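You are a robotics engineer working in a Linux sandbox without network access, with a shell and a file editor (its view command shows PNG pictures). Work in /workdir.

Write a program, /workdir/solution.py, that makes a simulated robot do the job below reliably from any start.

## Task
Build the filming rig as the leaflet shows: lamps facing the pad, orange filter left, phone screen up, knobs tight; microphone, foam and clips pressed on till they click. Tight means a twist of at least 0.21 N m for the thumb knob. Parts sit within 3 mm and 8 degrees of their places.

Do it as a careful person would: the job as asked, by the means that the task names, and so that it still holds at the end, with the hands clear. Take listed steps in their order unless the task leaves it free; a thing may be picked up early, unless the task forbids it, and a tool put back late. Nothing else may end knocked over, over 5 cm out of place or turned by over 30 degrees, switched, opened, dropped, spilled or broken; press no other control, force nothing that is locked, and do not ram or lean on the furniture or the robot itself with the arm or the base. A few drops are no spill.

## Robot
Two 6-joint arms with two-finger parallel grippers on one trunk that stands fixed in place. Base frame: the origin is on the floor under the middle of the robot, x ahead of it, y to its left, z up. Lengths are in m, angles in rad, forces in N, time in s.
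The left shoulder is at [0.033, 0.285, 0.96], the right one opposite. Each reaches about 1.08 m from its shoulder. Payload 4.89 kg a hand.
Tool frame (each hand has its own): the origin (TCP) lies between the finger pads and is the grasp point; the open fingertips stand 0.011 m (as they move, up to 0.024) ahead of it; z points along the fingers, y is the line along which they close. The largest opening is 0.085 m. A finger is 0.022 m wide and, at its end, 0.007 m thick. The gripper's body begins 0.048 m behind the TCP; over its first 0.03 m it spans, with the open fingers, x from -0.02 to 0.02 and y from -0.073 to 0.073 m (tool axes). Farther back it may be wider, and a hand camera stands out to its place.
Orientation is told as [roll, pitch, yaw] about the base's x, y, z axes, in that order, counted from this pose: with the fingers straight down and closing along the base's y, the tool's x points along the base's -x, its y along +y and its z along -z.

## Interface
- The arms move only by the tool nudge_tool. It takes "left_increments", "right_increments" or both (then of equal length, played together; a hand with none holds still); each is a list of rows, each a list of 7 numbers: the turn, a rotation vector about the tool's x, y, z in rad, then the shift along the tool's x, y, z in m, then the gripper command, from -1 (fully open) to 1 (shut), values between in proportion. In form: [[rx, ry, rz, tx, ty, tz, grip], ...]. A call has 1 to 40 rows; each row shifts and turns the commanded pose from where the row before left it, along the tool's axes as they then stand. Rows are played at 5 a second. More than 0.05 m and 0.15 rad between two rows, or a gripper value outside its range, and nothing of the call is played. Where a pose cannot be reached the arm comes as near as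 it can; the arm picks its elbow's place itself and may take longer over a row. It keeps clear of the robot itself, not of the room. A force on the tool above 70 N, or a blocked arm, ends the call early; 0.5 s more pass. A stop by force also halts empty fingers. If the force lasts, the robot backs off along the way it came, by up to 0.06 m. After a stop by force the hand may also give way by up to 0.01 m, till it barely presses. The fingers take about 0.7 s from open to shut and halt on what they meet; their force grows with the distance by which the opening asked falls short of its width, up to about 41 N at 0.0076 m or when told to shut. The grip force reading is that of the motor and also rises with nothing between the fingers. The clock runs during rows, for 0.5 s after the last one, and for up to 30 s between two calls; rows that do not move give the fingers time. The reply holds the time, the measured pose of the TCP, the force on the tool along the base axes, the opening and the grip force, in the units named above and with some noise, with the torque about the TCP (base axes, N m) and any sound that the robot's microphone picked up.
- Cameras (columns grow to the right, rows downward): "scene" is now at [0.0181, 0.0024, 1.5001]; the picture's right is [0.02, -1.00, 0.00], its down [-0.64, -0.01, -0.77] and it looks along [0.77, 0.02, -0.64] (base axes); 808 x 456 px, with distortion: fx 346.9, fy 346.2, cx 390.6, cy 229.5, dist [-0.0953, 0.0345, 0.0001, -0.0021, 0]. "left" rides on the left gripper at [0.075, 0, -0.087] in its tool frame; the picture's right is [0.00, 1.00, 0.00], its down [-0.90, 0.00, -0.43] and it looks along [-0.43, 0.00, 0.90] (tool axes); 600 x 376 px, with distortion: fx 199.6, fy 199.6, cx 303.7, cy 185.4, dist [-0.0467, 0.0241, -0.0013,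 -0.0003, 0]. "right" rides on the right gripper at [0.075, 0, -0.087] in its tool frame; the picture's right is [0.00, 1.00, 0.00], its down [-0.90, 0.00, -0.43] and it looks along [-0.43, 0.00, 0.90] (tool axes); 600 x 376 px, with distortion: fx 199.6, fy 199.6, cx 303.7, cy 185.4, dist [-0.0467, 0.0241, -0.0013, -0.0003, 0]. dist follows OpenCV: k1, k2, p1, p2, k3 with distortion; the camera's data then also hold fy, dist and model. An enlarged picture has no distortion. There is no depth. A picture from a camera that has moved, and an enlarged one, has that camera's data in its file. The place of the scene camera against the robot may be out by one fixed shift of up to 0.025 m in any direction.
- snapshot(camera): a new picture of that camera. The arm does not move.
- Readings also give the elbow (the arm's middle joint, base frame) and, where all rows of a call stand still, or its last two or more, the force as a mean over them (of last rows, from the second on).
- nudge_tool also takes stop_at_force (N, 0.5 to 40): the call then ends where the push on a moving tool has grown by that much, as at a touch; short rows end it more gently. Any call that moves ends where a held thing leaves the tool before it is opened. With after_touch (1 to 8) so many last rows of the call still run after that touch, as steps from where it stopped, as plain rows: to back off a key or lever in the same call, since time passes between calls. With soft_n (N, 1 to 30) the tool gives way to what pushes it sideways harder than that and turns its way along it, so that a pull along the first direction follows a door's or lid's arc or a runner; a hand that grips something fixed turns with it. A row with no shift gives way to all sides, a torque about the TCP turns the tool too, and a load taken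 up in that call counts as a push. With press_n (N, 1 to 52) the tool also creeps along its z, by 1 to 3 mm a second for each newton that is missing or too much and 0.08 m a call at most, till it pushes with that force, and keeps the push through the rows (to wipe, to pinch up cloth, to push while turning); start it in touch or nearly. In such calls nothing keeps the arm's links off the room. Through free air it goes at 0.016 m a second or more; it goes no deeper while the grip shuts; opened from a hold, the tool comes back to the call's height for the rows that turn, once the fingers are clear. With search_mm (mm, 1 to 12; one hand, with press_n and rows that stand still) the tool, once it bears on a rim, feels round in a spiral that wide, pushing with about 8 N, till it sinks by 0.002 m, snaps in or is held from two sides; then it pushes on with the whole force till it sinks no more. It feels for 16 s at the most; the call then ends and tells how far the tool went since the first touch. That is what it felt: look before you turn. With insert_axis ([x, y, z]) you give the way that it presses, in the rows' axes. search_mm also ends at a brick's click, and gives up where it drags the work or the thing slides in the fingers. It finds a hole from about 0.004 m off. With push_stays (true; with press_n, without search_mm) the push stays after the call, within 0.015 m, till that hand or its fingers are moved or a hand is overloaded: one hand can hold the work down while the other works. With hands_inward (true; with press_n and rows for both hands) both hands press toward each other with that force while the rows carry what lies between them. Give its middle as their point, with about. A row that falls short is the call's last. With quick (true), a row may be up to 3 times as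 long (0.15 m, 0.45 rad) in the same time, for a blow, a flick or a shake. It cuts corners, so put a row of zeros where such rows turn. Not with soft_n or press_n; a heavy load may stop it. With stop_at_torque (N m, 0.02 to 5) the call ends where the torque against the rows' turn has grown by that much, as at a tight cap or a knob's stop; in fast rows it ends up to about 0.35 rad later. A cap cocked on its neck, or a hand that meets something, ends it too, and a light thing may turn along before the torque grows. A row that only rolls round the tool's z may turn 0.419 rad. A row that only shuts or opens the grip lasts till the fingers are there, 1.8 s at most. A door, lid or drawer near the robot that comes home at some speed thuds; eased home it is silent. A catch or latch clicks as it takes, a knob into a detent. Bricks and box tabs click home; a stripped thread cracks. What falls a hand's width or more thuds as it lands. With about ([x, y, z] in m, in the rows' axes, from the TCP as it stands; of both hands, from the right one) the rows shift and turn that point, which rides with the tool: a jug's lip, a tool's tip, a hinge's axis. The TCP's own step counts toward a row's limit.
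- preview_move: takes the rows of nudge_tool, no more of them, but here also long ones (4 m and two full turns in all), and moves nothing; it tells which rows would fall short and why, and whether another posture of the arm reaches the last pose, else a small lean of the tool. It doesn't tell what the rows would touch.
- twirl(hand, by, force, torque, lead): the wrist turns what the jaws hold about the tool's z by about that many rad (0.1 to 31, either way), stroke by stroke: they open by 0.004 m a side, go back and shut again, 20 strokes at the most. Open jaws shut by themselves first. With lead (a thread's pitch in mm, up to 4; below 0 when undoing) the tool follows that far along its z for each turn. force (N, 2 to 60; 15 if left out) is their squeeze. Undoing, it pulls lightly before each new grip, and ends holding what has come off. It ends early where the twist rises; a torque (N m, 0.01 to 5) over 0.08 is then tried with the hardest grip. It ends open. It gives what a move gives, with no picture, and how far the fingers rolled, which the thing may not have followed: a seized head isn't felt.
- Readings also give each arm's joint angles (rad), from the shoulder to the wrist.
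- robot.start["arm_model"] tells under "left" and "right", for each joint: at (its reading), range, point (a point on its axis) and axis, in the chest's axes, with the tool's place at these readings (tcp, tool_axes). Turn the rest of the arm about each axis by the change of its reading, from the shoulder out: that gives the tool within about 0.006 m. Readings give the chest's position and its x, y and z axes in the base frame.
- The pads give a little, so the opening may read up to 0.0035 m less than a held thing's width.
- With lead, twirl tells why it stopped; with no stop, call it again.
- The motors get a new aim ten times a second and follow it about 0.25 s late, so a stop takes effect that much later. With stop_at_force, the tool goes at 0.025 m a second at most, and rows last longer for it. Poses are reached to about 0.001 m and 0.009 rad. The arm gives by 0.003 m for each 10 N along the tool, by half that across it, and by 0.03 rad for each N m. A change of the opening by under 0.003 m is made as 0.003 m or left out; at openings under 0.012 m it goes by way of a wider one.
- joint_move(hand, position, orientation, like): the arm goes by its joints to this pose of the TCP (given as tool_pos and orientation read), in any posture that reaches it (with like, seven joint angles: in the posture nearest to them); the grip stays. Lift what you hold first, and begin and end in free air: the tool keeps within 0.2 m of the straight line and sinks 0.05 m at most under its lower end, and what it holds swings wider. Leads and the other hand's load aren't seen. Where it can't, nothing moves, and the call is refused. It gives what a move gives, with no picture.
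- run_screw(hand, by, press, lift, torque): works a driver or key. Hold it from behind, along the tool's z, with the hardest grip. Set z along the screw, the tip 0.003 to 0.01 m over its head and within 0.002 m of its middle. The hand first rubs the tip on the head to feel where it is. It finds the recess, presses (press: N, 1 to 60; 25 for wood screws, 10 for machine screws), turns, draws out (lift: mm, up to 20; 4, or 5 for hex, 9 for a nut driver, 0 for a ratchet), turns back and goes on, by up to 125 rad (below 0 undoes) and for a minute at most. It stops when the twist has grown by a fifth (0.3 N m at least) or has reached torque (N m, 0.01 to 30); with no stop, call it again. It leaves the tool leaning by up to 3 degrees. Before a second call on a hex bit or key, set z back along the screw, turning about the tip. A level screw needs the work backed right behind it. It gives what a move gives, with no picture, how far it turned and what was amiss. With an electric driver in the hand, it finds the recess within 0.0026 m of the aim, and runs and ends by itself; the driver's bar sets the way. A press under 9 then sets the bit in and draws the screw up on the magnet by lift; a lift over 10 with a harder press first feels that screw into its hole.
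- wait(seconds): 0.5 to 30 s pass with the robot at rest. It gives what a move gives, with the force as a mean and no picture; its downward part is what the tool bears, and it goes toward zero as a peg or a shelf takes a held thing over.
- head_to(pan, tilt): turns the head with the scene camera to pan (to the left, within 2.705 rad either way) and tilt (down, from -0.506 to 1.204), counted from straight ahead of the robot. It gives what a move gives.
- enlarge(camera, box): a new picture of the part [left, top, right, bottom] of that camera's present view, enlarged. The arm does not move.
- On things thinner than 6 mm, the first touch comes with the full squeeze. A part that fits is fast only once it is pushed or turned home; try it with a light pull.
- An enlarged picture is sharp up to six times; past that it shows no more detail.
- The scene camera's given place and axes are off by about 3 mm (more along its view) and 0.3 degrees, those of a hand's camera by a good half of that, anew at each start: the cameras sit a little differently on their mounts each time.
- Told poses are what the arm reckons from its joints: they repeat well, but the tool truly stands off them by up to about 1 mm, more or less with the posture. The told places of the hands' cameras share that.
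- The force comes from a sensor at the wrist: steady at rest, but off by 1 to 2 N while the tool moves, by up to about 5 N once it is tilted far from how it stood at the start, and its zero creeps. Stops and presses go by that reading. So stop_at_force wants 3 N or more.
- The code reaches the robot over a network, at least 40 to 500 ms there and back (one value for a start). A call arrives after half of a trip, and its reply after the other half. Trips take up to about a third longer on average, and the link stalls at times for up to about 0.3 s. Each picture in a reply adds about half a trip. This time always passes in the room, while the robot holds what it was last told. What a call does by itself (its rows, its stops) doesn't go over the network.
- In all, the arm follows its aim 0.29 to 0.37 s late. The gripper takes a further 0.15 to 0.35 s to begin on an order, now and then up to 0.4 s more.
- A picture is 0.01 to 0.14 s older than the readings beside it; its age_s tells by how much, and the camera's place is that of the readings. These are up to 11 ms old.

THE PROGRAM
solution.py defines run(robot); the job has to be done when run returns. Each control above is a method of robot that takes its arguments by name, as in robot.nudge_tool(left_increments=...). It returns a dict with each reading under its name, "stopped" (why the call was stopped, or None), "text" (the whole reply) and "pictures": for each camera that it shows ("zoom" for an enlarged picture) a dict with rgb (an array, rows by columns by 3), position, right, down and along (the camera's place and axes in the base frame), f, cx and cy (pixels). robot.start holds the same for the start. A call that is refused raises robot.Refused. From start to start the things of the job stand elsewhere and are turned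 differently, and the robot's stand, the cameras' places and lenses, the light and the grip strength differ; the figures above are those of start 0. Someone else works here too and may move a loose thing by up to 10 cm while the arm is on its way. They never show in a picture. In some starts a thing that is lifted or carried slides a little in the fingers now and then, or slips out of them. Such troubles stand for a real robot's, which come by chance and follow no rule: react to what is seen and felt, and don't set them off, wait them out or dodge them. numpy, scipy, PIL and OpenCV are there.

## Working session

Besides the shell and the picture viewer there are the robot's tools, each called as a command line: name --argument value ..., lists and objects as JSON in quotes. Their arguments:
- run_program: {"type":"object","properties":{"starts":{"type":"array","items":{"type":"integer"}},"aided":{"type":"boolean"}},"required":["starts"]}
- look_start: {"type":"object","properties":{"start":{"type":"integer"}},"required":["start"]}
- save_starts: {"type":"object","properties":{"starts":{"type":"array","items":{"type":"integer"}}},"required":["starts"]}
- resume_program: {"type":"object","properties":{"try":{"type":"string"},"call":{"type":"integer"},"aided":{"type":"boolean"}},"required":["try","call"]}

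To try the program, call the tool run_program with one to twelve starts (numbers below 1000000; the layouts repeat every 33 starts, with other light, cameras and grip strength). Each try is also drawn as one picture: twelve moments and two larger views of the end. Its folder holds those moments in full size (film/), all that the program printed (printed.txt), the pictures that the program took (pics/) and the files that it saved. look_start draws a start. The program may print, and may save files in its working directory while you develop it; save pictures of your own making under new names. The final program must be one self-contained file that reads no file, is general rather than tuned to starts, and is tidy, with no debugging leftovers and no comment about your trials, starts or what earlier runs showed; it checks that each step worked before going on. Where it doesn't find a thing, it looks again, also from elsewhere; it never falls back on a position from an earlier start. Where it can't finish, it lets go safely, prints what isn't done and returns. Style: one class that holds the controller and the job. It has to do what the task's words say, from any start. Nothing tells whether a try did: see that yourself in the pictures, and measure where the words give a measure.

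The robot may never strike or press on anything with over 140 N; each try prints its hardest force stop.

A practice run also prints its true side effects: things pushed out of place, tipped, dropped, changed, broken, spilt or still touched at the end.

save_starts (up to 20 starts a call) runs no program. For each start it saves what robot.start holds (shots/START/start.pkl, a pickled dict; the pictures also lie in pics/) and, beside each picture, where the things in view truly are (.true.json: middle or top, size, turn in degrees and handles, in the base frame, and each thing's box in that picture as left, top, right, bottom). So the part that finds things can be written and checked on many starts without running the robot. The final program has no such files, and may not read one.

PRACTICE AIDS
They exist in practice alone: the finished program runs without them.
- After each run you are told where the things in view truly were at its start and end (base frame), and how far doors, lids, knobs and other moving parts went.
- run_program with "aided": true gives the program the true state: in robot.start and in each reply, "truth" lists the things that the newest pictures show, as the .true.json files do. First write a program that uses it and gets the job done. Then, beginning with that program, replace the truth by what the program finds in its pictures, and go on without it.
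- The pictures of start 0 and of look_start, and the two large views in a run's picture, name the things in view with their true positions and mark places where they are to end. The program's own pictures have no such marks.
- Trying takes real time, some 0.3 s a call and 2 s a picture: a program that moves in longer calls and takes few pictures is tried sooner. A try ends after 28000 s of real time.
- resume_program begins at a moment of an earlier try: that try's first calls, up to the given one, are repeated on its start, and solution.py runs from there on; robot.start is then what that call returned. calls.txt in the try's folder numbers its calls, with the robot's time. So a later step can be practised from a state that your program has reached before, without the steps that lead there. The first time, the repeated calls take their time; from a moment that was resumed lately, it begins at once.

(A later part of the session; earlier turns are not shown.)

```bash
cd /workdir; ls; wc -l src/*.py
```

```text
__pycache__
base0.py
caltest.py
data
dbg.py
dev.py
devsolution.py
findtest.py
lg.sh
load.py
logs
measure.py
mont.py
padfit.py
pics
plantest.py
runs
shots
showfit.py
solution.py
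src
src_bak_017
start0
tmp
tones.py
tri.py
util.py
  192 src/a_geom.py
   86 src/b_shapes.py
  174 src/c_vision.py
  125 src/d_arm.py
  221 src/e_find.py
  151 src/f_kinds.py
  336 src/m_class.py
   74 src/n_plan.py
  403 src/o_act.py
 1762 total
```

```bash
cd /workdir; cat src/a_geom.py src/b_shapes.py
```

```text
"""Builds the overhead filming rig of the leaflet with two arms.

Parts are found by matching solid models to the pictures of the hand cameras. Grips and paths are
planned against those models, tumbled parts are stood up by regripping, every part is measured
in the hand before it is fitted, and every step is checked by feel and by sight.
Shapes are given in mm, everything else is in m and rad. Poses are 4 x 4 matrices.
"""
from itertools import islice, product
from types import SimpleNamespace as Record

import cv2
import numpy as np
from scipy.spatial import ConvexHull, cKDTree
from scipy.spatial.transform import Rotation

MM = 0.001
X, Y, Z = np.eye(3)
DOWN = np.diag([-1.0, 1.0, -1.0])
TABLE, MAT = 0.74, 0.748
TONES = ("red", "orange", "yellow", "green", "blue", "white", "dark", "black", "hole", "slate", "felt", "brass", "steel")


# ---------------------------------------------------------------- poses

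def rot(vector):
    return Rotation.from_rotvec(vector).as_matrix()


def rotvec(matrix):
    return Rotation.from_matrix(matrix).as_rotvec()


def pose(position=(0, 0, 0), turn=None):
    T = np.eye(4)
    T[:3, 3] = position
    if turn is not None:
        T[:3, :3] = turn
    return T


def inv(T):
    out = np.zeros(np.shape(T))
    out[..., :3, :3] = np.swapaxes(T[..., :3, :3], -1, -2)
    out[..., :3, 3] = -np.einsum("...ji,...j->...i", T[..., :3, :3], T[..., :3, 3])
    out[..., 3, 3] = 1
    return out


def place(T, points):
    """Points carried by one pose or by a stack of poses."""
    points = np.asarray(points, float)
    if points.ndim == 1:
        return T[..., :3, :3] @ points + T[..., :3, 3]
    return points @ np.swapaxes(T[..., :3, :3], -1, -2) + T[..., None, :3, 3]


def shifted(T, offset):
    out = np.array(T)
    out[..., :3, 3] += offset
    return out


def unit(v):
    return v / np.maximum(np.linalg.norm(v, axis=-1, keepdims=True), 1e-12)


def angle(a, b):
    return np.arccos(np.clip(np.sum(unit(a) * unit(b), -1), -1, 1))


def turn_onto(a, b):
    """The smallest rotation that takes direction a to direction b."""
    axis = np.cross(a, b)
    if np.linalg.norm(axis) < 1e-9:
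        axis = np.cross(a, X if abs(a[0]) < 0.9 else Y)
    return rot(unit(axis) * angle(a, b))


# ---------------------------------------------------------------- solid models

def box(xs, ys, zs, tone, radius=0.0, pillow=False):
    """A block whose upright edges may be rounded; a pillow is rounded on all edges."""
    if pillow:
        layers = [(radius * (1 - np.cos(a)), radius * (1 - np.sin(a))) for a in np.radians([0, 30, 60, 90])]
        return np.vstack([box((xs[0] + i, xs[1] - i), (ys[0] + i, ys[1] - i), (zs[0] + j, zs[1] - j), tone,
                              radius - 0.9 * i)[0] for i, j in layers]), tone
    if radius:
        outline = [(cx + radius * np.cos(a), cy + radius * np.sin(a))
                   for k, (cx, cy) in enumerate([(xs[1] - radius, ys[1] - radius), (xs[0] + radius, ys[1] - radius),
                                                 (xs[0] + radius, ys[0] + radius), (xs[1] - radius, ys[0] + radius)])
                   for a in (k + np.array([0, 1 / 3, 2 / 3, 1])) * np.pi / 2]
    else:
        outline = [(x, y) for x in xs for y in ys]
    return np.array([(x, y, z) for x, y in outline for z in zs]) * MM, tone


def lathe(profile, tone, at=(0, 0)):
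    """A convex body of revolution from (radius, z) pairs."""
    turns = np.arange(24) * np.pi / 12
    return np.array([(at[0] + r * np.cos(a), at[1] + r * np.sin(a), z) for r, z in profile for a in turns]) * MM, tone


def panel(xs, ys, zs, normal, tone):
    """A rectangular opening or marking on a face; one of the three ranges is a single number."""
    spans = [np.broadcast_to(s, 2) for s in (xs, ys, zs)]
    a, b = [k for k in range(3) if not normal[k]]
    corners = np.tile([float(s[0]) for s in spans], (4, 1))
    corners[[1, 2], a], corners[[2, 3], b] = spans[a][1], spans[b][1]
    return corners * MM, normal, tone


def disc(radius, z, normal, tone, at=(0, 0)):
    """A round opening or marking on a level face."""
    return lathe([(radius, z)], tone, at)[0], normal, tone


def both(width):
    return -width, width


def span(a, b):
    return min(a, b), max(a, b)


def depths(shape, points):
    """How far each point lies outside of each solid of the shape (below zero: inside)."""
    return np.maximum.reduceat(points @ shape.planes[:, :3].T + shape.planes[:, 3], shape.first, axis=-1)


def hidden(shape, points, eye, shrink=0.25 * MM):
    """Which points have the shape between them and the eye."""
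    a = points @ shape.planes[:, :3].T + shape.planes[:, 3] + shrink
    b = (eye - points) @ shape.planes[:, :3].T
    t = -a / np.where(np.abs(b) < 1e-12, 1e-12, b)
    enter = np.maximum.reduceat(np.where(b < -1e-12, t, 0), shape.first, axis=1)
    leave = np.minimum.reduceat(np.where(b < -1e-12, 1, t), shape.first, axis=1)
    return (np.maximum(enter, 0) < np.minimum(leave, 1)).any(1)


def along_edge(a, b, pitch):
    count = max(1, round(np.linalg.norm(b - a) / pitch))
    return a + (b - a) * (np.arange(count)[:, None] + 0.5) / count


def make_shape(solids, marks=(), pitch=2.0):
    """Planes, edge samples and coloured surface samples of a union of convex solids."""
    pitch *= MM
    hulls = [ConvexHull(points) for points, _ in solids]
    planes = [np.unique(hull.equations.round(7) + 0.0, axis=0) for hull in hulls]
    shape = Record(planes=np.vstack(planes), first=np.cumsum([0] + [len(p) for p in planes[:-1]]),
                   solids=[points for points, _ in solids], pitch=pitch, aspects={})
    shape.corners = np.vstack(shape.solids)
    shape.low, shape.high = shape.corners.min(0), shape.corners.max(0)
    shape.middle = (shape.low + shape.high) / 2
    shape.radius = np.linalg.norm(shape.corners - shape.middle, axis=1).max()
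    tones = np.array([tone for _, tone in solids])
    random = np.random.default_rng(0)
    edges, skin = [], []
    for k, hull in enumerate(hulls):
        normals = hull.equations[:, :3]
        for i, corners in enumerate(hull.points[hull.simplices]):
            area = np.linalg.norm(np.cross(corners[1] - corners[0], corners[2] - corners[0])) / 2
            count = int(area / (1.5 * pitch) ** 2 + random.random())
            skin += [(p, normals[i], tones[k]) for p in random.dirichlet([1, 1, 1], count) @ corners]
            for j, other in enumerate(hull.neighbors[i]):
                n1, n2 = normals[i], normals[other]
                if other < i or n1 @ n2 > 0.9999:
                    continue
                a, b = np.delete(corners, j, 0)
                if np.linalg.norm(b - a) < 0.45 * pitch * random.random():
                    continue
                points = along_edge(a, b, pitch)
                on1, on2 = unit(n1 * (n1 @ n2) - n2), unit(n2 * (n1 @ n2) - n1)
                over1, over2, beyond = (depths(shape, points + 0.1 * MM * v) < 0 for v in (n1 + on1, n2 + on2, n1 + n2))
                for p, c1, c2, c3 in zip(points, over1, over2, beyond):
                    flush = c1.any() != c2.any() and not c3.any()
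                    if c1.any() and c2.any() or flush and tones[(c1 | c2).argmax()] <= tones[k]:
                        continue
                    face1, face2 = (n2 if c1.any() else n1), (n1 if c2.any() else n2)
                    edges.append((p, unit(b - a), face1, face2, n1 @ n2 < 0.75, 0.5 if c3.any() else 1.0))
    skin = [s for s in skin if depths(shape, s[0] + 0.1 * MM * s[1]).min() > 0]
    for outline, normal, tone in marks:
        middle = outline.mean(0)
        for a, b in zip(outline, np.roll(outline, -1, 0)):
            edges += [(p, unit(b - a), normal, normal, True, 1.0) for p in along_edge(a, b, pitch)]
        outward = np.cross(np.roll(outline, -1, 0) - outline, normal)
        outward *= np.sign(np.sum(outward * (outline - middle), 1))[:, None]
        skin = [(p, n, tone if n @ normal > 0.9 and abs((p - middle) @ normal) < MM
                 and (np.sum((p - outline) * outward, 1) < 0).all() else old) for p, n, old in skin]
    shape.edge, shape.tangent, shape.face1, shape.face2, shape.sharp, shape.weight = map(np.array, zip(*edges))
    shape.skin, shape.skin_normal, shape.skin_tone = map(np.array, zip(*[(p, n, TONES.index(t)) for p, n, t in skin]))
    return shape


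# Places on the base, whose x runs to the rig's right and y to its back.
PAD_AT, RING_AT, SHOE_AT, SOCKET_AT = (0, -10), (55, 64.3), (85, -50), (110, 30)


def part_shapes():
    """The parts, each with z up as it stands in the rig and its origin under its middle."""
    sides = (-1, 1)
    base = [box(both(134.8), both(84.9), (0, 8), "slate", 2), lathe([(11, 8), (11, 25)], "slate", RING_AT)]
    base_marks = [disc(6.5, 24, Z, "hole", RING_AT)]
    for s in sides:
        shoe, socket = SHOE_AT[0] * s, SOCKET_AT[0] * s
        base += [box(span(29.85 * s, 33.85 * s), (-69.9, 49.9), (8, 12), "slate"),
                 box(both(29.85), span(PAD_AT[1] + 56.1 * s, PAD_AT[1] + 59.9 * s), (8, 12), "slate"),
                 box((socket - 15.85, socket + 15.85), (14.15, 45.85), (8, 39.5), "slate", 3),
                 box((shoe - 13.55, shoe + 13.55), (-39.8, -36.7), (8, 14.7), "steel")]
        base_marks.append(panel((socket - 10.3, socket + 10.3), (19.7, 40.3), 39, Z, "hole"))
        for t in sides:
            base += [box(span(shoe + 10.5 * t, shoe + 13.55 * t), (-62.2, -39.8), (8, 12.5), "steel"),
                     box(span(shoe + 6.75 * t, shoe + 13.55 * t), (-59.2, -39.8), (12.5, 14.7), "steel")]

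    lamp = [box((-16, 10), both(19.85), (9.2, 49), "dark", 2), box(both(6), both(6), (3.1, 9.2), "dark"),
            box(both(10), both(10), (0, 3.1), "steel", 2), box((10, 16.3), both(19.85), (9.2, 12), "dark")]
    lamp += [box((10, 16.3), span(18.1 * s, 19.85 * s), (12, 49), "dark") for s in sides]
    lamp += [box((14.3, 16.3), span(15.1 * s, 18.1 * s), (12, 46), "dark") for s in sides]
    lamp_marks = [panel((-12.1, 0.05), both(14), 49, Z, "hole"), panel(10, both(15.2), (14.7, 46.3), X, "white")]

    bridge = [box(span(56 * s, 65 * s), both(31.4), (0, 7.5), "red") for s in sides]
    for s in sides:
        bridge += [box(span(65 * s, 124.4 * s), both(13), (0, 7.5), "red", 3),
                   box(both(56), span(21 * s, 31.4 * s), (0, 7.5), "red"),
                   box(span(63.2 * s, 65.9 * s), both(31.4), (7.5, 12.3), "red")]
        for t in sides:
            bridge += [box(span(18.1 * s, 63.2 * s), span(28.7 * t, 31.4 * t), (7.5, 12.3), "red"),
                       box(span(31 * s, 49 * s), span(31.4 * t, 35.9 * t), (0, 3.3), "red")]
    bridge_marks = [disc(4.6, z, n, "hole", (SOCKET_AT[0] * s, 0)) for s in sides for z, n in ((7.5, Z), (0, -Z))]

    def gel(tone):
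        return make_shape([box(both(1.55), both(17.45), (0, 42.6), tone), box(both(1.55), both(17.45), (42.6, 52), "black")])

    return {
        "base": make_shape(base, base_marks, 3),
        "pad": make_shape([box(both(29.1), both(55.2), (0, 13), "white", 2.5, True)],
                          [panel(both(27), span(35 * s, 41 * s), 13, Z, "red") for s in sides], 3),
        "microphone": make_shape([lathe([(5, 0), (6, 1), (6, 15)], "steel"), lathe([(8.9, 15), (8.9, 70)], "black"),
                                  lathe([(7.1, 70), (7.1, 85.8), (5.4, 87.6)], "steel")]),
        "foam": make_shape([lathe([(15, 0), (15, 24), (12, 30), (6, 34)], "red")], [disc(9, 0, -Z, "red")]),
        "lamp": make_shape(lamp, lamp_marks),
        "battery": make_shape([box(both(5.4), both(13.35), (0, 31.2), "white"),
                               box(both(5.4), both(13.35), (31.2, 37.8), "green")]),
        "orange filter": gel("orange"),
        "blue filter": gel("blue"),
        "upright": make_shape([box(both(9.85), both(9.85), (0, 149.7), "steel"),
                               lathe([(4, 149.7), (4, 170.6), (3, 171.6)], "steel")], pitch=3),
        "bridge": make_shape(bridge, bridge_marks, 3),
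        "knob": make_shape([lathe([(8, 0), (8, 6.5)], "dark"), lathe([(15.9, 6.5), (15.9, 18.5)], "dark")],
                           [disc(4.2, 18.5, Z, "hole")]),
        "phone": make_shape([box(both(62.5), both(28), (0, 9), "steel", 2.5, True)],
                            [panel(both(59.8), both(25.6), 9, Z, "black")], 3),
        "clip": make_shape([box(both(8), both(35.5), (14.2, 18), "yellow")]
                           + [box(both(8), span(32.3 * s, 35.5 * s), (0, 14.2), "yellow") for s in sides]),
    }


def fixture_shapes():
    """The parts of a hand that its camera sees, and what else stands on the table."""
    outline = [(s * (5.95 + 5 * np.cos(a)), 6 + 5 * np.sin(a)) for s in (-1, 1) for a in np.radians([0, 30, 60, 90])]
    outline += [(-10.95, -26.35), (10.95, -26.35)]
    tips = [(np.array([(x, s * y, z) for x, z in outline for y in ys]) * MM, tone)
            for s in (-1, 1) for ys, tone in (((42.6, 44.1), "black"), ((44.1, 49.2), "steel"))]

    def stand(x, y, length, width, height):
        return box((x - length / 2, x + length / 2), (y - width / 2, y + width / 2), (8, 8 + height), "brass")

    def tray(side, stands):
        stands += [stand(120, 100 * side, 33, 33, 16), stand(-35, 15 * side, 45, 15, 12)]
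        return make_shape([box(both(155), both(140), (0, 8), "brass")] + stands, [panel(both(150), both(135), 8, Z, "felt")], 5)

    wedge = np.array([(x, y, z) for x, z in ((0, 0), (60, 129), (125, 269), (200, 0)) for y in range(-300, 301, 100)]) * MM
    finger = [(np.array([(x, y, z - 11) for x, z in outline for y in (0, 7)]) * MM, "black"),
              box(both(7.5), (7, 14), (-45, -8), "black"), box(both(19.5), (1, 30), (-75, -38), "black")]
    return {"finger": make_shape(finger, pitch=5), "palm": make_shape([box(both(20), both(38), (-130, -48), "black")], pitch=10),
            "fingertips": make_shape(tips, pitch=1), "leaflet": make_shape([(wedge, "white")], pitch=10),
            "left tray": tray(-1, [stand(x, 100, 12, 18, 10) for x in (-95, 95)]),
            "right tray": tray(1, [stand(110, -90, 26, 26, 14)] + [stand(x, -90, 12, 36, 8) for x in (-90, -10)])}
```

```bash
cd /workdir; cat src/c_vision.py src/d_arm.py
```

```text
# ---------------------------------------------------------------- pictures

def project(view, points):
    """Pixels and depths of points in an undistorted view."""
    local = (points - view.pose[:3, 3]) @ view.pose[:3, :3]
    depth = np.maximum(local[..., 2], 1e-3)
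    return local[..., :2] / depth[..., None] * view.f + view.centre, depth


def in_frame(view, pixels, border=2):
    height, width = view.rgb.shape[:2]
    inside = (pixels > border) & (pixels + border < np.array([width - 1, height - 1], np.float32))
    return inside[..., 0] & inside[..., 1]


def unblocked(view, points, others):
    """Which points none of the other things, given as (shape, pose), hide."""
    eye, free = view.pose[:3, 3], np.ones(len(points), bool)
    if not len(points):
        return free
    middle = points.mean(0)
    spread, sight = np.linalg.norm(points - middle, axis=1).max(), eye - middle
    for shape, T in list(others) + view.blockers:
        offset = place(T, shape.middle) - middle
        if np.linalg.norm(offset - sight * np.clip(offset @ sight / (sight @ sight), 0, 1)) < shape.radius + spread:
            back = inv(T)
            free &= ~hidden(shape, place(back, points), place(back, eye), -0.2 * MM)
    return free


def visible_edges(shape, T, view, others=(), most=None):
    """Indices of the edge samples that the view shows."""
    eye = place(inv(T), view.pose[:3, 3])
    sight = unit(eye - shape.edge)
    front1, front2 = np.sum(sight * shape.face1, 1), np.sum(sight * shape.face2, 1)
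    shown = np.where(shape.sharp, np.maximum(front1, front2) > 0.02, front1 * front2 < 0)
    index = np.flatnonzero(shown & (np.abs(np.sum(sight * shape.tangent, 1)) < 0.97))
    index = index[in_frame(view, project(view, place(T, shape.edge[index]))[0], 4)]
    if most and len(index) > most:
        index = index[np.linspace(0, len(index) - 1, most).astype(int)]
    index = index[~hidden(shape, shape.edge[index], eye)]
    return index[unblocked(view, place(T, shape.edge[index]), others)]


def find_edges(view, points, tangents, reach):
    """Looks across each model edge, that far, for the picture's edge.

    Gives the planes through the eye that hold the edges found (as normals) and their contrast.
    """
    pixels, depth = project(view, points)
    along = unit(project(view, points + 0.1 * MM * tangents)[0] - pixels)
    across = along[:, ::-1] * [-1, 1]
    limit = max(2.5, reach * view.f / np.median(depth))
    step = max(0.7, limit / 14)
    steps = np.arange(-int(limit / step) - 2, int(limit / step) + 3) * step
    image = view.sharp if step < 1.3 else view.soft
    profile = 0
    for slide in np.linspace(-2, 2, 3 if step < 1.3 else 5) * max(1.0, 0.5 * MM * view.f / np.median(depth)):
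        grid = ((pixels + slide * along)[:, None] + steps[:, None] * across[:, None]).astype(np.float32)
        profile = profile + cv2.remap(image, grid, None, cv2.INTER_LINEAR, borderMode=cv2.BORDER_REPLICATE)
    slope = np.linalg.norm(profile[:, 2:] - profile[:, :-2], axis=2)
    before, here, after = slope[:, :-2], slope[:, 1:-1], slope[:, 2:]
    contrast = here / profile[:, 2:-2].mean(2) * ((here >= before) & (here > after))
    rows, best = np.arange(len(points)), (np.sqrt(np.minimum(contrast, 0.6)) * np.exp(-0.7 * (steps[2:-2] / limit) ** 2)).argmax(1)
    before, here, after, contrast = before[rows, best], here[rows, best], after[rows, best], contrast[rows, best]
    offset = steps[2:-2][best] + step * 0.5 * (after - before) / np.maximum(2 * here - before - after, 1e-6) * (contrast > 0)
    found = pixels + offset[:, None] * across
    rays = np.c_[(found - view.centre) / view.f, np.ones(len(points))]
    normals = unit(np.cross(rays, np.c_[along, np.zeros(len(points))])) @ view.pose[:3, :3].T
    return normals, contrast


def match_edges(shape, T, view, reach, others=()):
    index = visible_edges(shape, T, view, others, 500)
    if len(index) < 3:
        return index[:0], np.zeros((0, 3)), np.zeros(0)
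    normals, contrast = find_edges(view, place(T, shape.edge[index]), shape.tangent[index] @ T[:3, :3].T, reach)
    return index, normals, np.clip((contrast - 0.03) / 0.12, 0, 1) * shape.weight[index]


def refine(shape, T, views, sigma, others=(), reaches=(3, 2, 1.2, 0.7), axes=np.eye(3), pivot=None):
    """Fits the pose to the edges in the views; sigma is its freedom (three shifts, three turns about the pivot, in axes).

    Gives the pose and the share of the model's edges that the pictures confirm.
    """
    prior, pivot = T, shape.middle if pivot is None else pivot
    stiffness = np.kron(np.eye(2), axes.T) / np.asarray(sigma, float)[:, None]
    support = 0.0
    for reach in np.array(reaches) * MM:
        matches = [match_edges(shape, T, view, reach, others) for view in views]
        index, normals, weights = (np.concatenate(m) for m in zip(*matches))
        if len(index) < 8:
            return T, 0.0
        eyes = np.concatenate([np.tile(v.pose[:3, 3], (len(m[0]), 1)) for v, m in zip(views, matches)])
        grain = np.linalg.norm(eyes - place(T, shape.edge[index]), axis=1) / np.concatenate(
            [np.full(len(m[0]), v.f) for v, m in zip(views, matches)])
        noise = np.hypot(0.15 * MM, 0.5 * grain)
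        for _ in range(4):
            points, middle = place(T, shape.edge[index]), place(T, pivot)
            miss = np.sum((points - eyes) * normals, 1)
            trust = weights / (1 + (miss / np.maximum(0.3 * reach, noise)) ** 2) ** 2 / (4 * noise) ** 2
            J = np.c_[normals, np.cross(points - middle, normals)]
            drift = np.r_[middle - place(prior, pivot), rotvec(T[:3, :3] @ prior[:3, :3].T)]
            move = -np.linalg.solve(J.T @ (J * trust[:, None]) + stiffness.T @ stiffness,
                                    J.T @ (trust * miss) + stiffness.T @ stiffness @ drift)
            T = pose(middle + move[:3], rot(move[3:])) @ shifted(T, -middle)
        support = np.sum(weights * (np.abs(miss) < 3 * noise)) / shape.weight[index].sum()
    return T, support


def tone_maps(level):
    """How well each pixel fits each of the TONES: 50 for a good fit, -50 for none."""
    def within(value, low, high, blur):
        return np.clip(np.minimum(value - low, high - value) / blur, -1, 1)

    red, blue = (np.log((level[..., k] - 10) / (level[..., 1] - 10)) for k in (0, 2))
    light = level.max(2) - 20
    light /= max(np.percentile(light, 80), 120)
    grey = np.minimum(within(red, -0.3, 0.16, 0.06), within(blue, -0.1, 0.4, 0.06))
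    cool = np.minimum(within(blue - red, 0.02, 0.7, 0.1), within(light, 0.25, 9, 0.15))
    ripple = cv2.blur(np.abs(level[..., 1] / cv2.GaussianBlur(level[..., 1], (0, 0), 2) - 1), (5, 5))
    smooth = np.maximum(within(cv2.erode(ripple, np.ones((7, 7))), -9, 0.012, 0.005), -0.5)
    fits = {
        "red": (within(red, 0.36, 9, 0.12), within(blue, -0.35, 9, 0.1)),
        "orange": (within(red, 0.33, 1.1, 0.1), within(blue, -9, -0.55, 0.15)),
        "yellow": (within(red + blue, -9, -0.22, 0.15), within(red, -0.12, 0.33, 0.06)),
        "green": (within(red, -9, -0.22, 0.12), within(blue, -9, 0.0, 0.06)),
        "blue": (within(red, -9, -0.36, 0.12), within(blue, 0.05, 9, 0.06)),
        "white": (within(red - blue, -0.15, 0.14, 0.08), within(red, -0.1, 0.1, 0.06), 0.6 * within(light, 0.4, 9, 0.4)),
        "dark": (grey, np.maximum(within(light, -9, 0.7, 0.3), -0.3), smooth),
        "black": (grey, within(light, -9, 0.42, 0.25)),
        "hole": (2 * within(light, -9, 0.2, 0.12),),
        "slate": (cool,),
        "felt": (cool,),
        "brass": (within(red - blue, 0.15, 9, 0.15),),
        "steel": (0.3 * within(red - blue, -0.3, 0.35, 0.1),),
    }
    return (50 * np.stack([np.min(fits[tone], 0) for tone in TONES], -1)).astype(np.int8)


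def grain_map(level):
    """The direction of clear edges at each pixel, as cosine and sine of twice its angle, weighted from 0 to 1."""
    dx, dy = (cv2.Sobel(level, -1, k, 1 - k) / level.mean(2, keepdims=True) / 8 for k in (1, 0))
    xx, yy, xy = (dx * dx).sum(2), (dy * dy).sum(2), (dx * dy).sum(2)
    grain = cv2.GaussianBlur(np.dstack([yy - xx, -2 * xy]), (0, 0), 1.2)
    grain /= np.maximum(np.linalg.norm(grain, axis=2), cv2.GaussianBlur(xx + yy, (0, 0), 4) + 0.002)[..., None]
    return grain


def make_view(picture, camera, blockers=()):
    """An undistorted picture with its camera's pose, prepared for matching."""
    level = picture["rgb"].astype(np.float32) + 20
    view = Record(rgb=picture["rgb"], pose=camera, f=float(picture["f"]), centre=np.array([picture["cx"], picture["cy"]]) - 0.5,
                  sharp=cv2.GaussianBlur(level, (0, 0), 0.7), soft=cv2.GaussianBlur(level, (0, 0), 1.5),
                  blockers=list(blockers), free=np.ones(level.shape[:2], np.uint8))
    view.tones, view.grain = tone_maps(view.sharp), grain_map(view.sharp)
    for shape, T in blockers:
        cover(view, shape.solids, T)
    return view


def cover(view, solids, T):
    """Marks the pixels that these solids account for."""
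    for points in solids:
        pixels, depth = project(view, place(T, points))
        if np.sum(depth > 0.02) > 2:
            cv2.fillConvexPoly(view.free, cv2.convexHull(pixels[depth > 0.02].round().astype(np.int32)), 0)


def told_pose(picture):
    axes = np.array([picture["right"], picture["down"], picture["along"]], float).T
    return pose(picture["position"], Rotation.from_matrix(axes).as_matrix())


# ---------------------------------------------------------------- arms and hands

SIDE = {"left": -1.0, "right": 1.0}
SHOULDER = np.array([0.06, -0.42, 0.96])
UPPER_ARM, FOREARM, OFFSET, WRIST, HAND = 0.425, 0.392, 0.134, 0.1, 0.242
FULL_OPEN = 0.085


def joints_of(hand, T):
    """Elbow-up joint angles for tool poses, and the wrist's distance from the shoulder."""
    mirror = np.array([1, SIDE[hand], 1])
    x, z = T[..., :3, 0] * mirror, T[..., :3, 2] * mirror
    wrist = T[..., :3, 3] * mirror - SHOULDER - HAND * z
    q1 = np.arctan2(wrist[..., 1], wrist[..., 0]) - np.arcsin(np.minimum(OFFSET / np.hypot(wrist[..., 0], wrist[..., 1]), 1))
    out = np.stack([np.cos(q1), np.sin(q1), 0 * q1], -1)
    inward = np.cross(Z, out)
    link = unit(np.cross(z, inward))
    end = wrist - WRIST * link
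    ahead, up = np.sum(end * out, -1), end[..., 2]
    stretch = np.hypot(ahead, up)
    q3 = np.arccos(np.clip((stretch ** 2 - UPPER_ARM ** 2 - FOREARM ** 2) / (2 * UPPER_ARM * FOREARM), -1, 1))
    q2 = np.arctan2(ahead, up) - np.arctan2(FOREARM * np.sin(q3), UPPER_ARM + FOREARM * np.cos(q3))
    q4 = q2 + q3 + np.pi / 2 - np.arctan2(np.sum(link * out, -1), link[..., 2])
    q6 = np.arctan2(np.sum(np.cross(x, link) * z, -1), -np.sum(link * x, -1))
    return np.stack([q1, q2, q3, q4, angle(z, -inward), q6], -1), stretch


def arm_at(hand, q):
    """Tool poses for joint angles, and the centres of balls that cover the arm's links."""
    q1, q2, q3, q4, q5, q6 = (q[..., k, None] for k in range(6))
    out = np.concatenate([np.cos(q1), np.sin(q1), 0 * q1], -1)
    inward = np.cross(Z, out)

    def slope(a):
        return np.sin(a) * out + np.cos(a) * Z

    elbow = SHOULDER + UPPER_ARM * slope(q2)
    end = elbow + FOREARM * slope(q2 + q3)
    link = slope(q2 + q3 - q4 + np.pi / 2)
    knuckle = end + OFFSET * inward
    wrist = knuckle + WRIST * link
    z = np.sin(q5) * slope(q2 + q3 - q4 + np.pi) - np.cos(q5) * inward
    x = -np.cos(q6) * link - np.sin(q6) * np.cross(z, link)
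    mirror = np.array([1, SIDE[hand], 1])
    T = np.zeros(q.shape[:-1] + (4, 4))
    T[..., :3, :] = np.stack([x * mirror, np.cross(z * mirror, x * mirror), z * mirror, (wrist + HAND * z) * mirror], -1)
    T[..., 3, 3] = 1
    balls = [end + (elbow - end) * k for k in (0, 0.15, 0.3, 0.5)] + [end - 0.02 * inward, end + 0.065 * inward]
    balls += [knuckle - 0.02 * link, knuckle + 0.04 * link, wrist - 0.02 * z, wrist + 0.04 * z]
    return T, np.stack(balls, -2) * mirror


LINK_RADIUS = 0.056


def reach_room(hand, T):
    """How far tool poses are from the limits of the arm, in m or its like (below zero: beyond)."""
    q, stretch = joints_of(hand, T)
    return np.min([0.812 - stretch, stretch - 0.3, 0.15 * (3.0 - np.abs(q[..., 5])),
                   0.15 * (1.2 - np.abs(q[..., 4] - np.pi / 2))], 0)


def tip_reach(opening):
    """How far the fingertips stand ahead of the tool's origin."""
    return np.sqrt(0.0575 ** 2 - (opening / 2 - 0.0055) ** 2) - 0.033


def hand_balls(opening):
    """Balls (x, y, z, radius) that cover the hand; the first FINGER_BALLS are its fingertips."""
    half, tip = opening / 2 / MM, tip_reach(opening) / MM
    finger = [(x, half + y, tip - z, 0) for x, z in ((-10, 0), (0, 0), (10, 0), (-11, 2), (11, 2)) for y in (0, 7.3)]
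    finger += [(x, half + 3.7, tip - z, 3.7) for x in (-7.3, 0, 7.3) for z in (4, 11, 18, 26, 33)]
    finger += [(x, half + 9.5, tip - z, 4) for x in (-3.5, 3.5) for z in (12, 21, 30)]
    inner, outer = np.array([half + 7.5, tip - 45]), np.array([half + 24, tip - 51])
    links = [(x, *(inner + k * ([13, -89] - inner)), 8) for x in (-11, 0, 11) for k in (0, 0.3, 0.6)]
    links += [(x, *(outer + k * ([64, -70 - 0.26 * opening / MM] - outer)), 9)
              for x in (-6, 6) for k in (0, 0.25, 0.5, 0.75, 1)]
    links += [(0, half + 14, tip - 42, 9), (0, 45, -92, 14)]
    fingers = [(x, s * y, z, r) for group in (finger, links) for s in (-1, 1) for x, y, z, r in group]
    body = [(0, y, z, r) for y, z, r in ((-10, -70, 21), (10, -70, 21), (-18, -92, 28), (18, -92, 28))]
    body += [(0, 0, z, 42) for z in (-125, -150, -175)] + [(-38, y, z, 19) for y in (-8, 8) for z in (-98, -116)]
    body += [(84, 0, -106, 25), (60, 0, -118, 12)]
    return np.array(fingers + body) * MM


FINGER_BALLS = 62
HAND_MIDDLE, HAND_RADIUS = np.array([0, 0, -0.09]), 0.135


def line(A, B, step=0.02):
    """Poses on the straight way from A to B, without A."""
    shift, turn = B[:3, 3] - A[:3, 3], rotvec(B[:3, :3] @ A[:3, :3].T)
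    count = int(max(np.linalg.norm(shift) / step, np.linalg.norm(turn) / (5 * step))) + 1
    return np.array([pose(A[:3, 3] + k * shift, rot(k * turn) @ A[:3, :3]) for k in np.arange(1, count + 1) / count])


def swing(hand, A, B):
    """Poses on the way from A to B by the joints, without A; it starts and ends gently."""
    qa, qb = joints_of(hand, A)[0], joints_of(hand, B)[0]
    probe = arm_at(hand, np.linspace(qa, qb, 21))[0]
    steps = inv(probe[:-1]) @ probe[1:]
    count = int(26 * max(np.linalg.norm(steps[:, :3, 3], axis=1).max() / 0.045,
                         np.linalg.norm(rotvec(steps[:, :3, :3]), axis=1).max() / 0.14)) + 1
    share = np.arange(1, count + 1) / count
    share -= 0.045 * np.sin(2 * np.pi * share)
    return np.concatenate([arm_at(hand, qa + share[:-1, None] * (qb - qa))[0], B[None]])


def raised(hand, T, height):
    """The pose that much higher, drawn in toward the shoulder as far as reach demands."""
    inward = unit((SHOULDER * [1, SIDE[hand], 1] - T[:3, 3]) * [1, 1, 0])
    options = np.array([shifted(T, height * Z + back * inward) for back in np.arange(0, 0.3, 0.01)])
    return options[np.argmax(reach_room(hand, options) >= min(0.004, reach_room(hand, T)))]


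def gap_to(shape, T, points, radii, far=0.05):
    """The distance of each ball from a thing, counted up to far."""
    local = place(inv(T), points)
    gaps = np.linalg.norm(np.maximum(np.maximum(shape.low - local, local - shape.high), 0), axis=-1) - radii
    near = gaps < far
    exact = depths(shape, local[near]).min(-1) - np.broadcast_to(radii, gaps.shape)[near]
    gaps[near] = np.where(exact + np.broadcast_to(radii, gaps.shape)[near] > 0, np.maximum(exact, gaps[near]), exact)
    return np.minimum(gaps, far)
```

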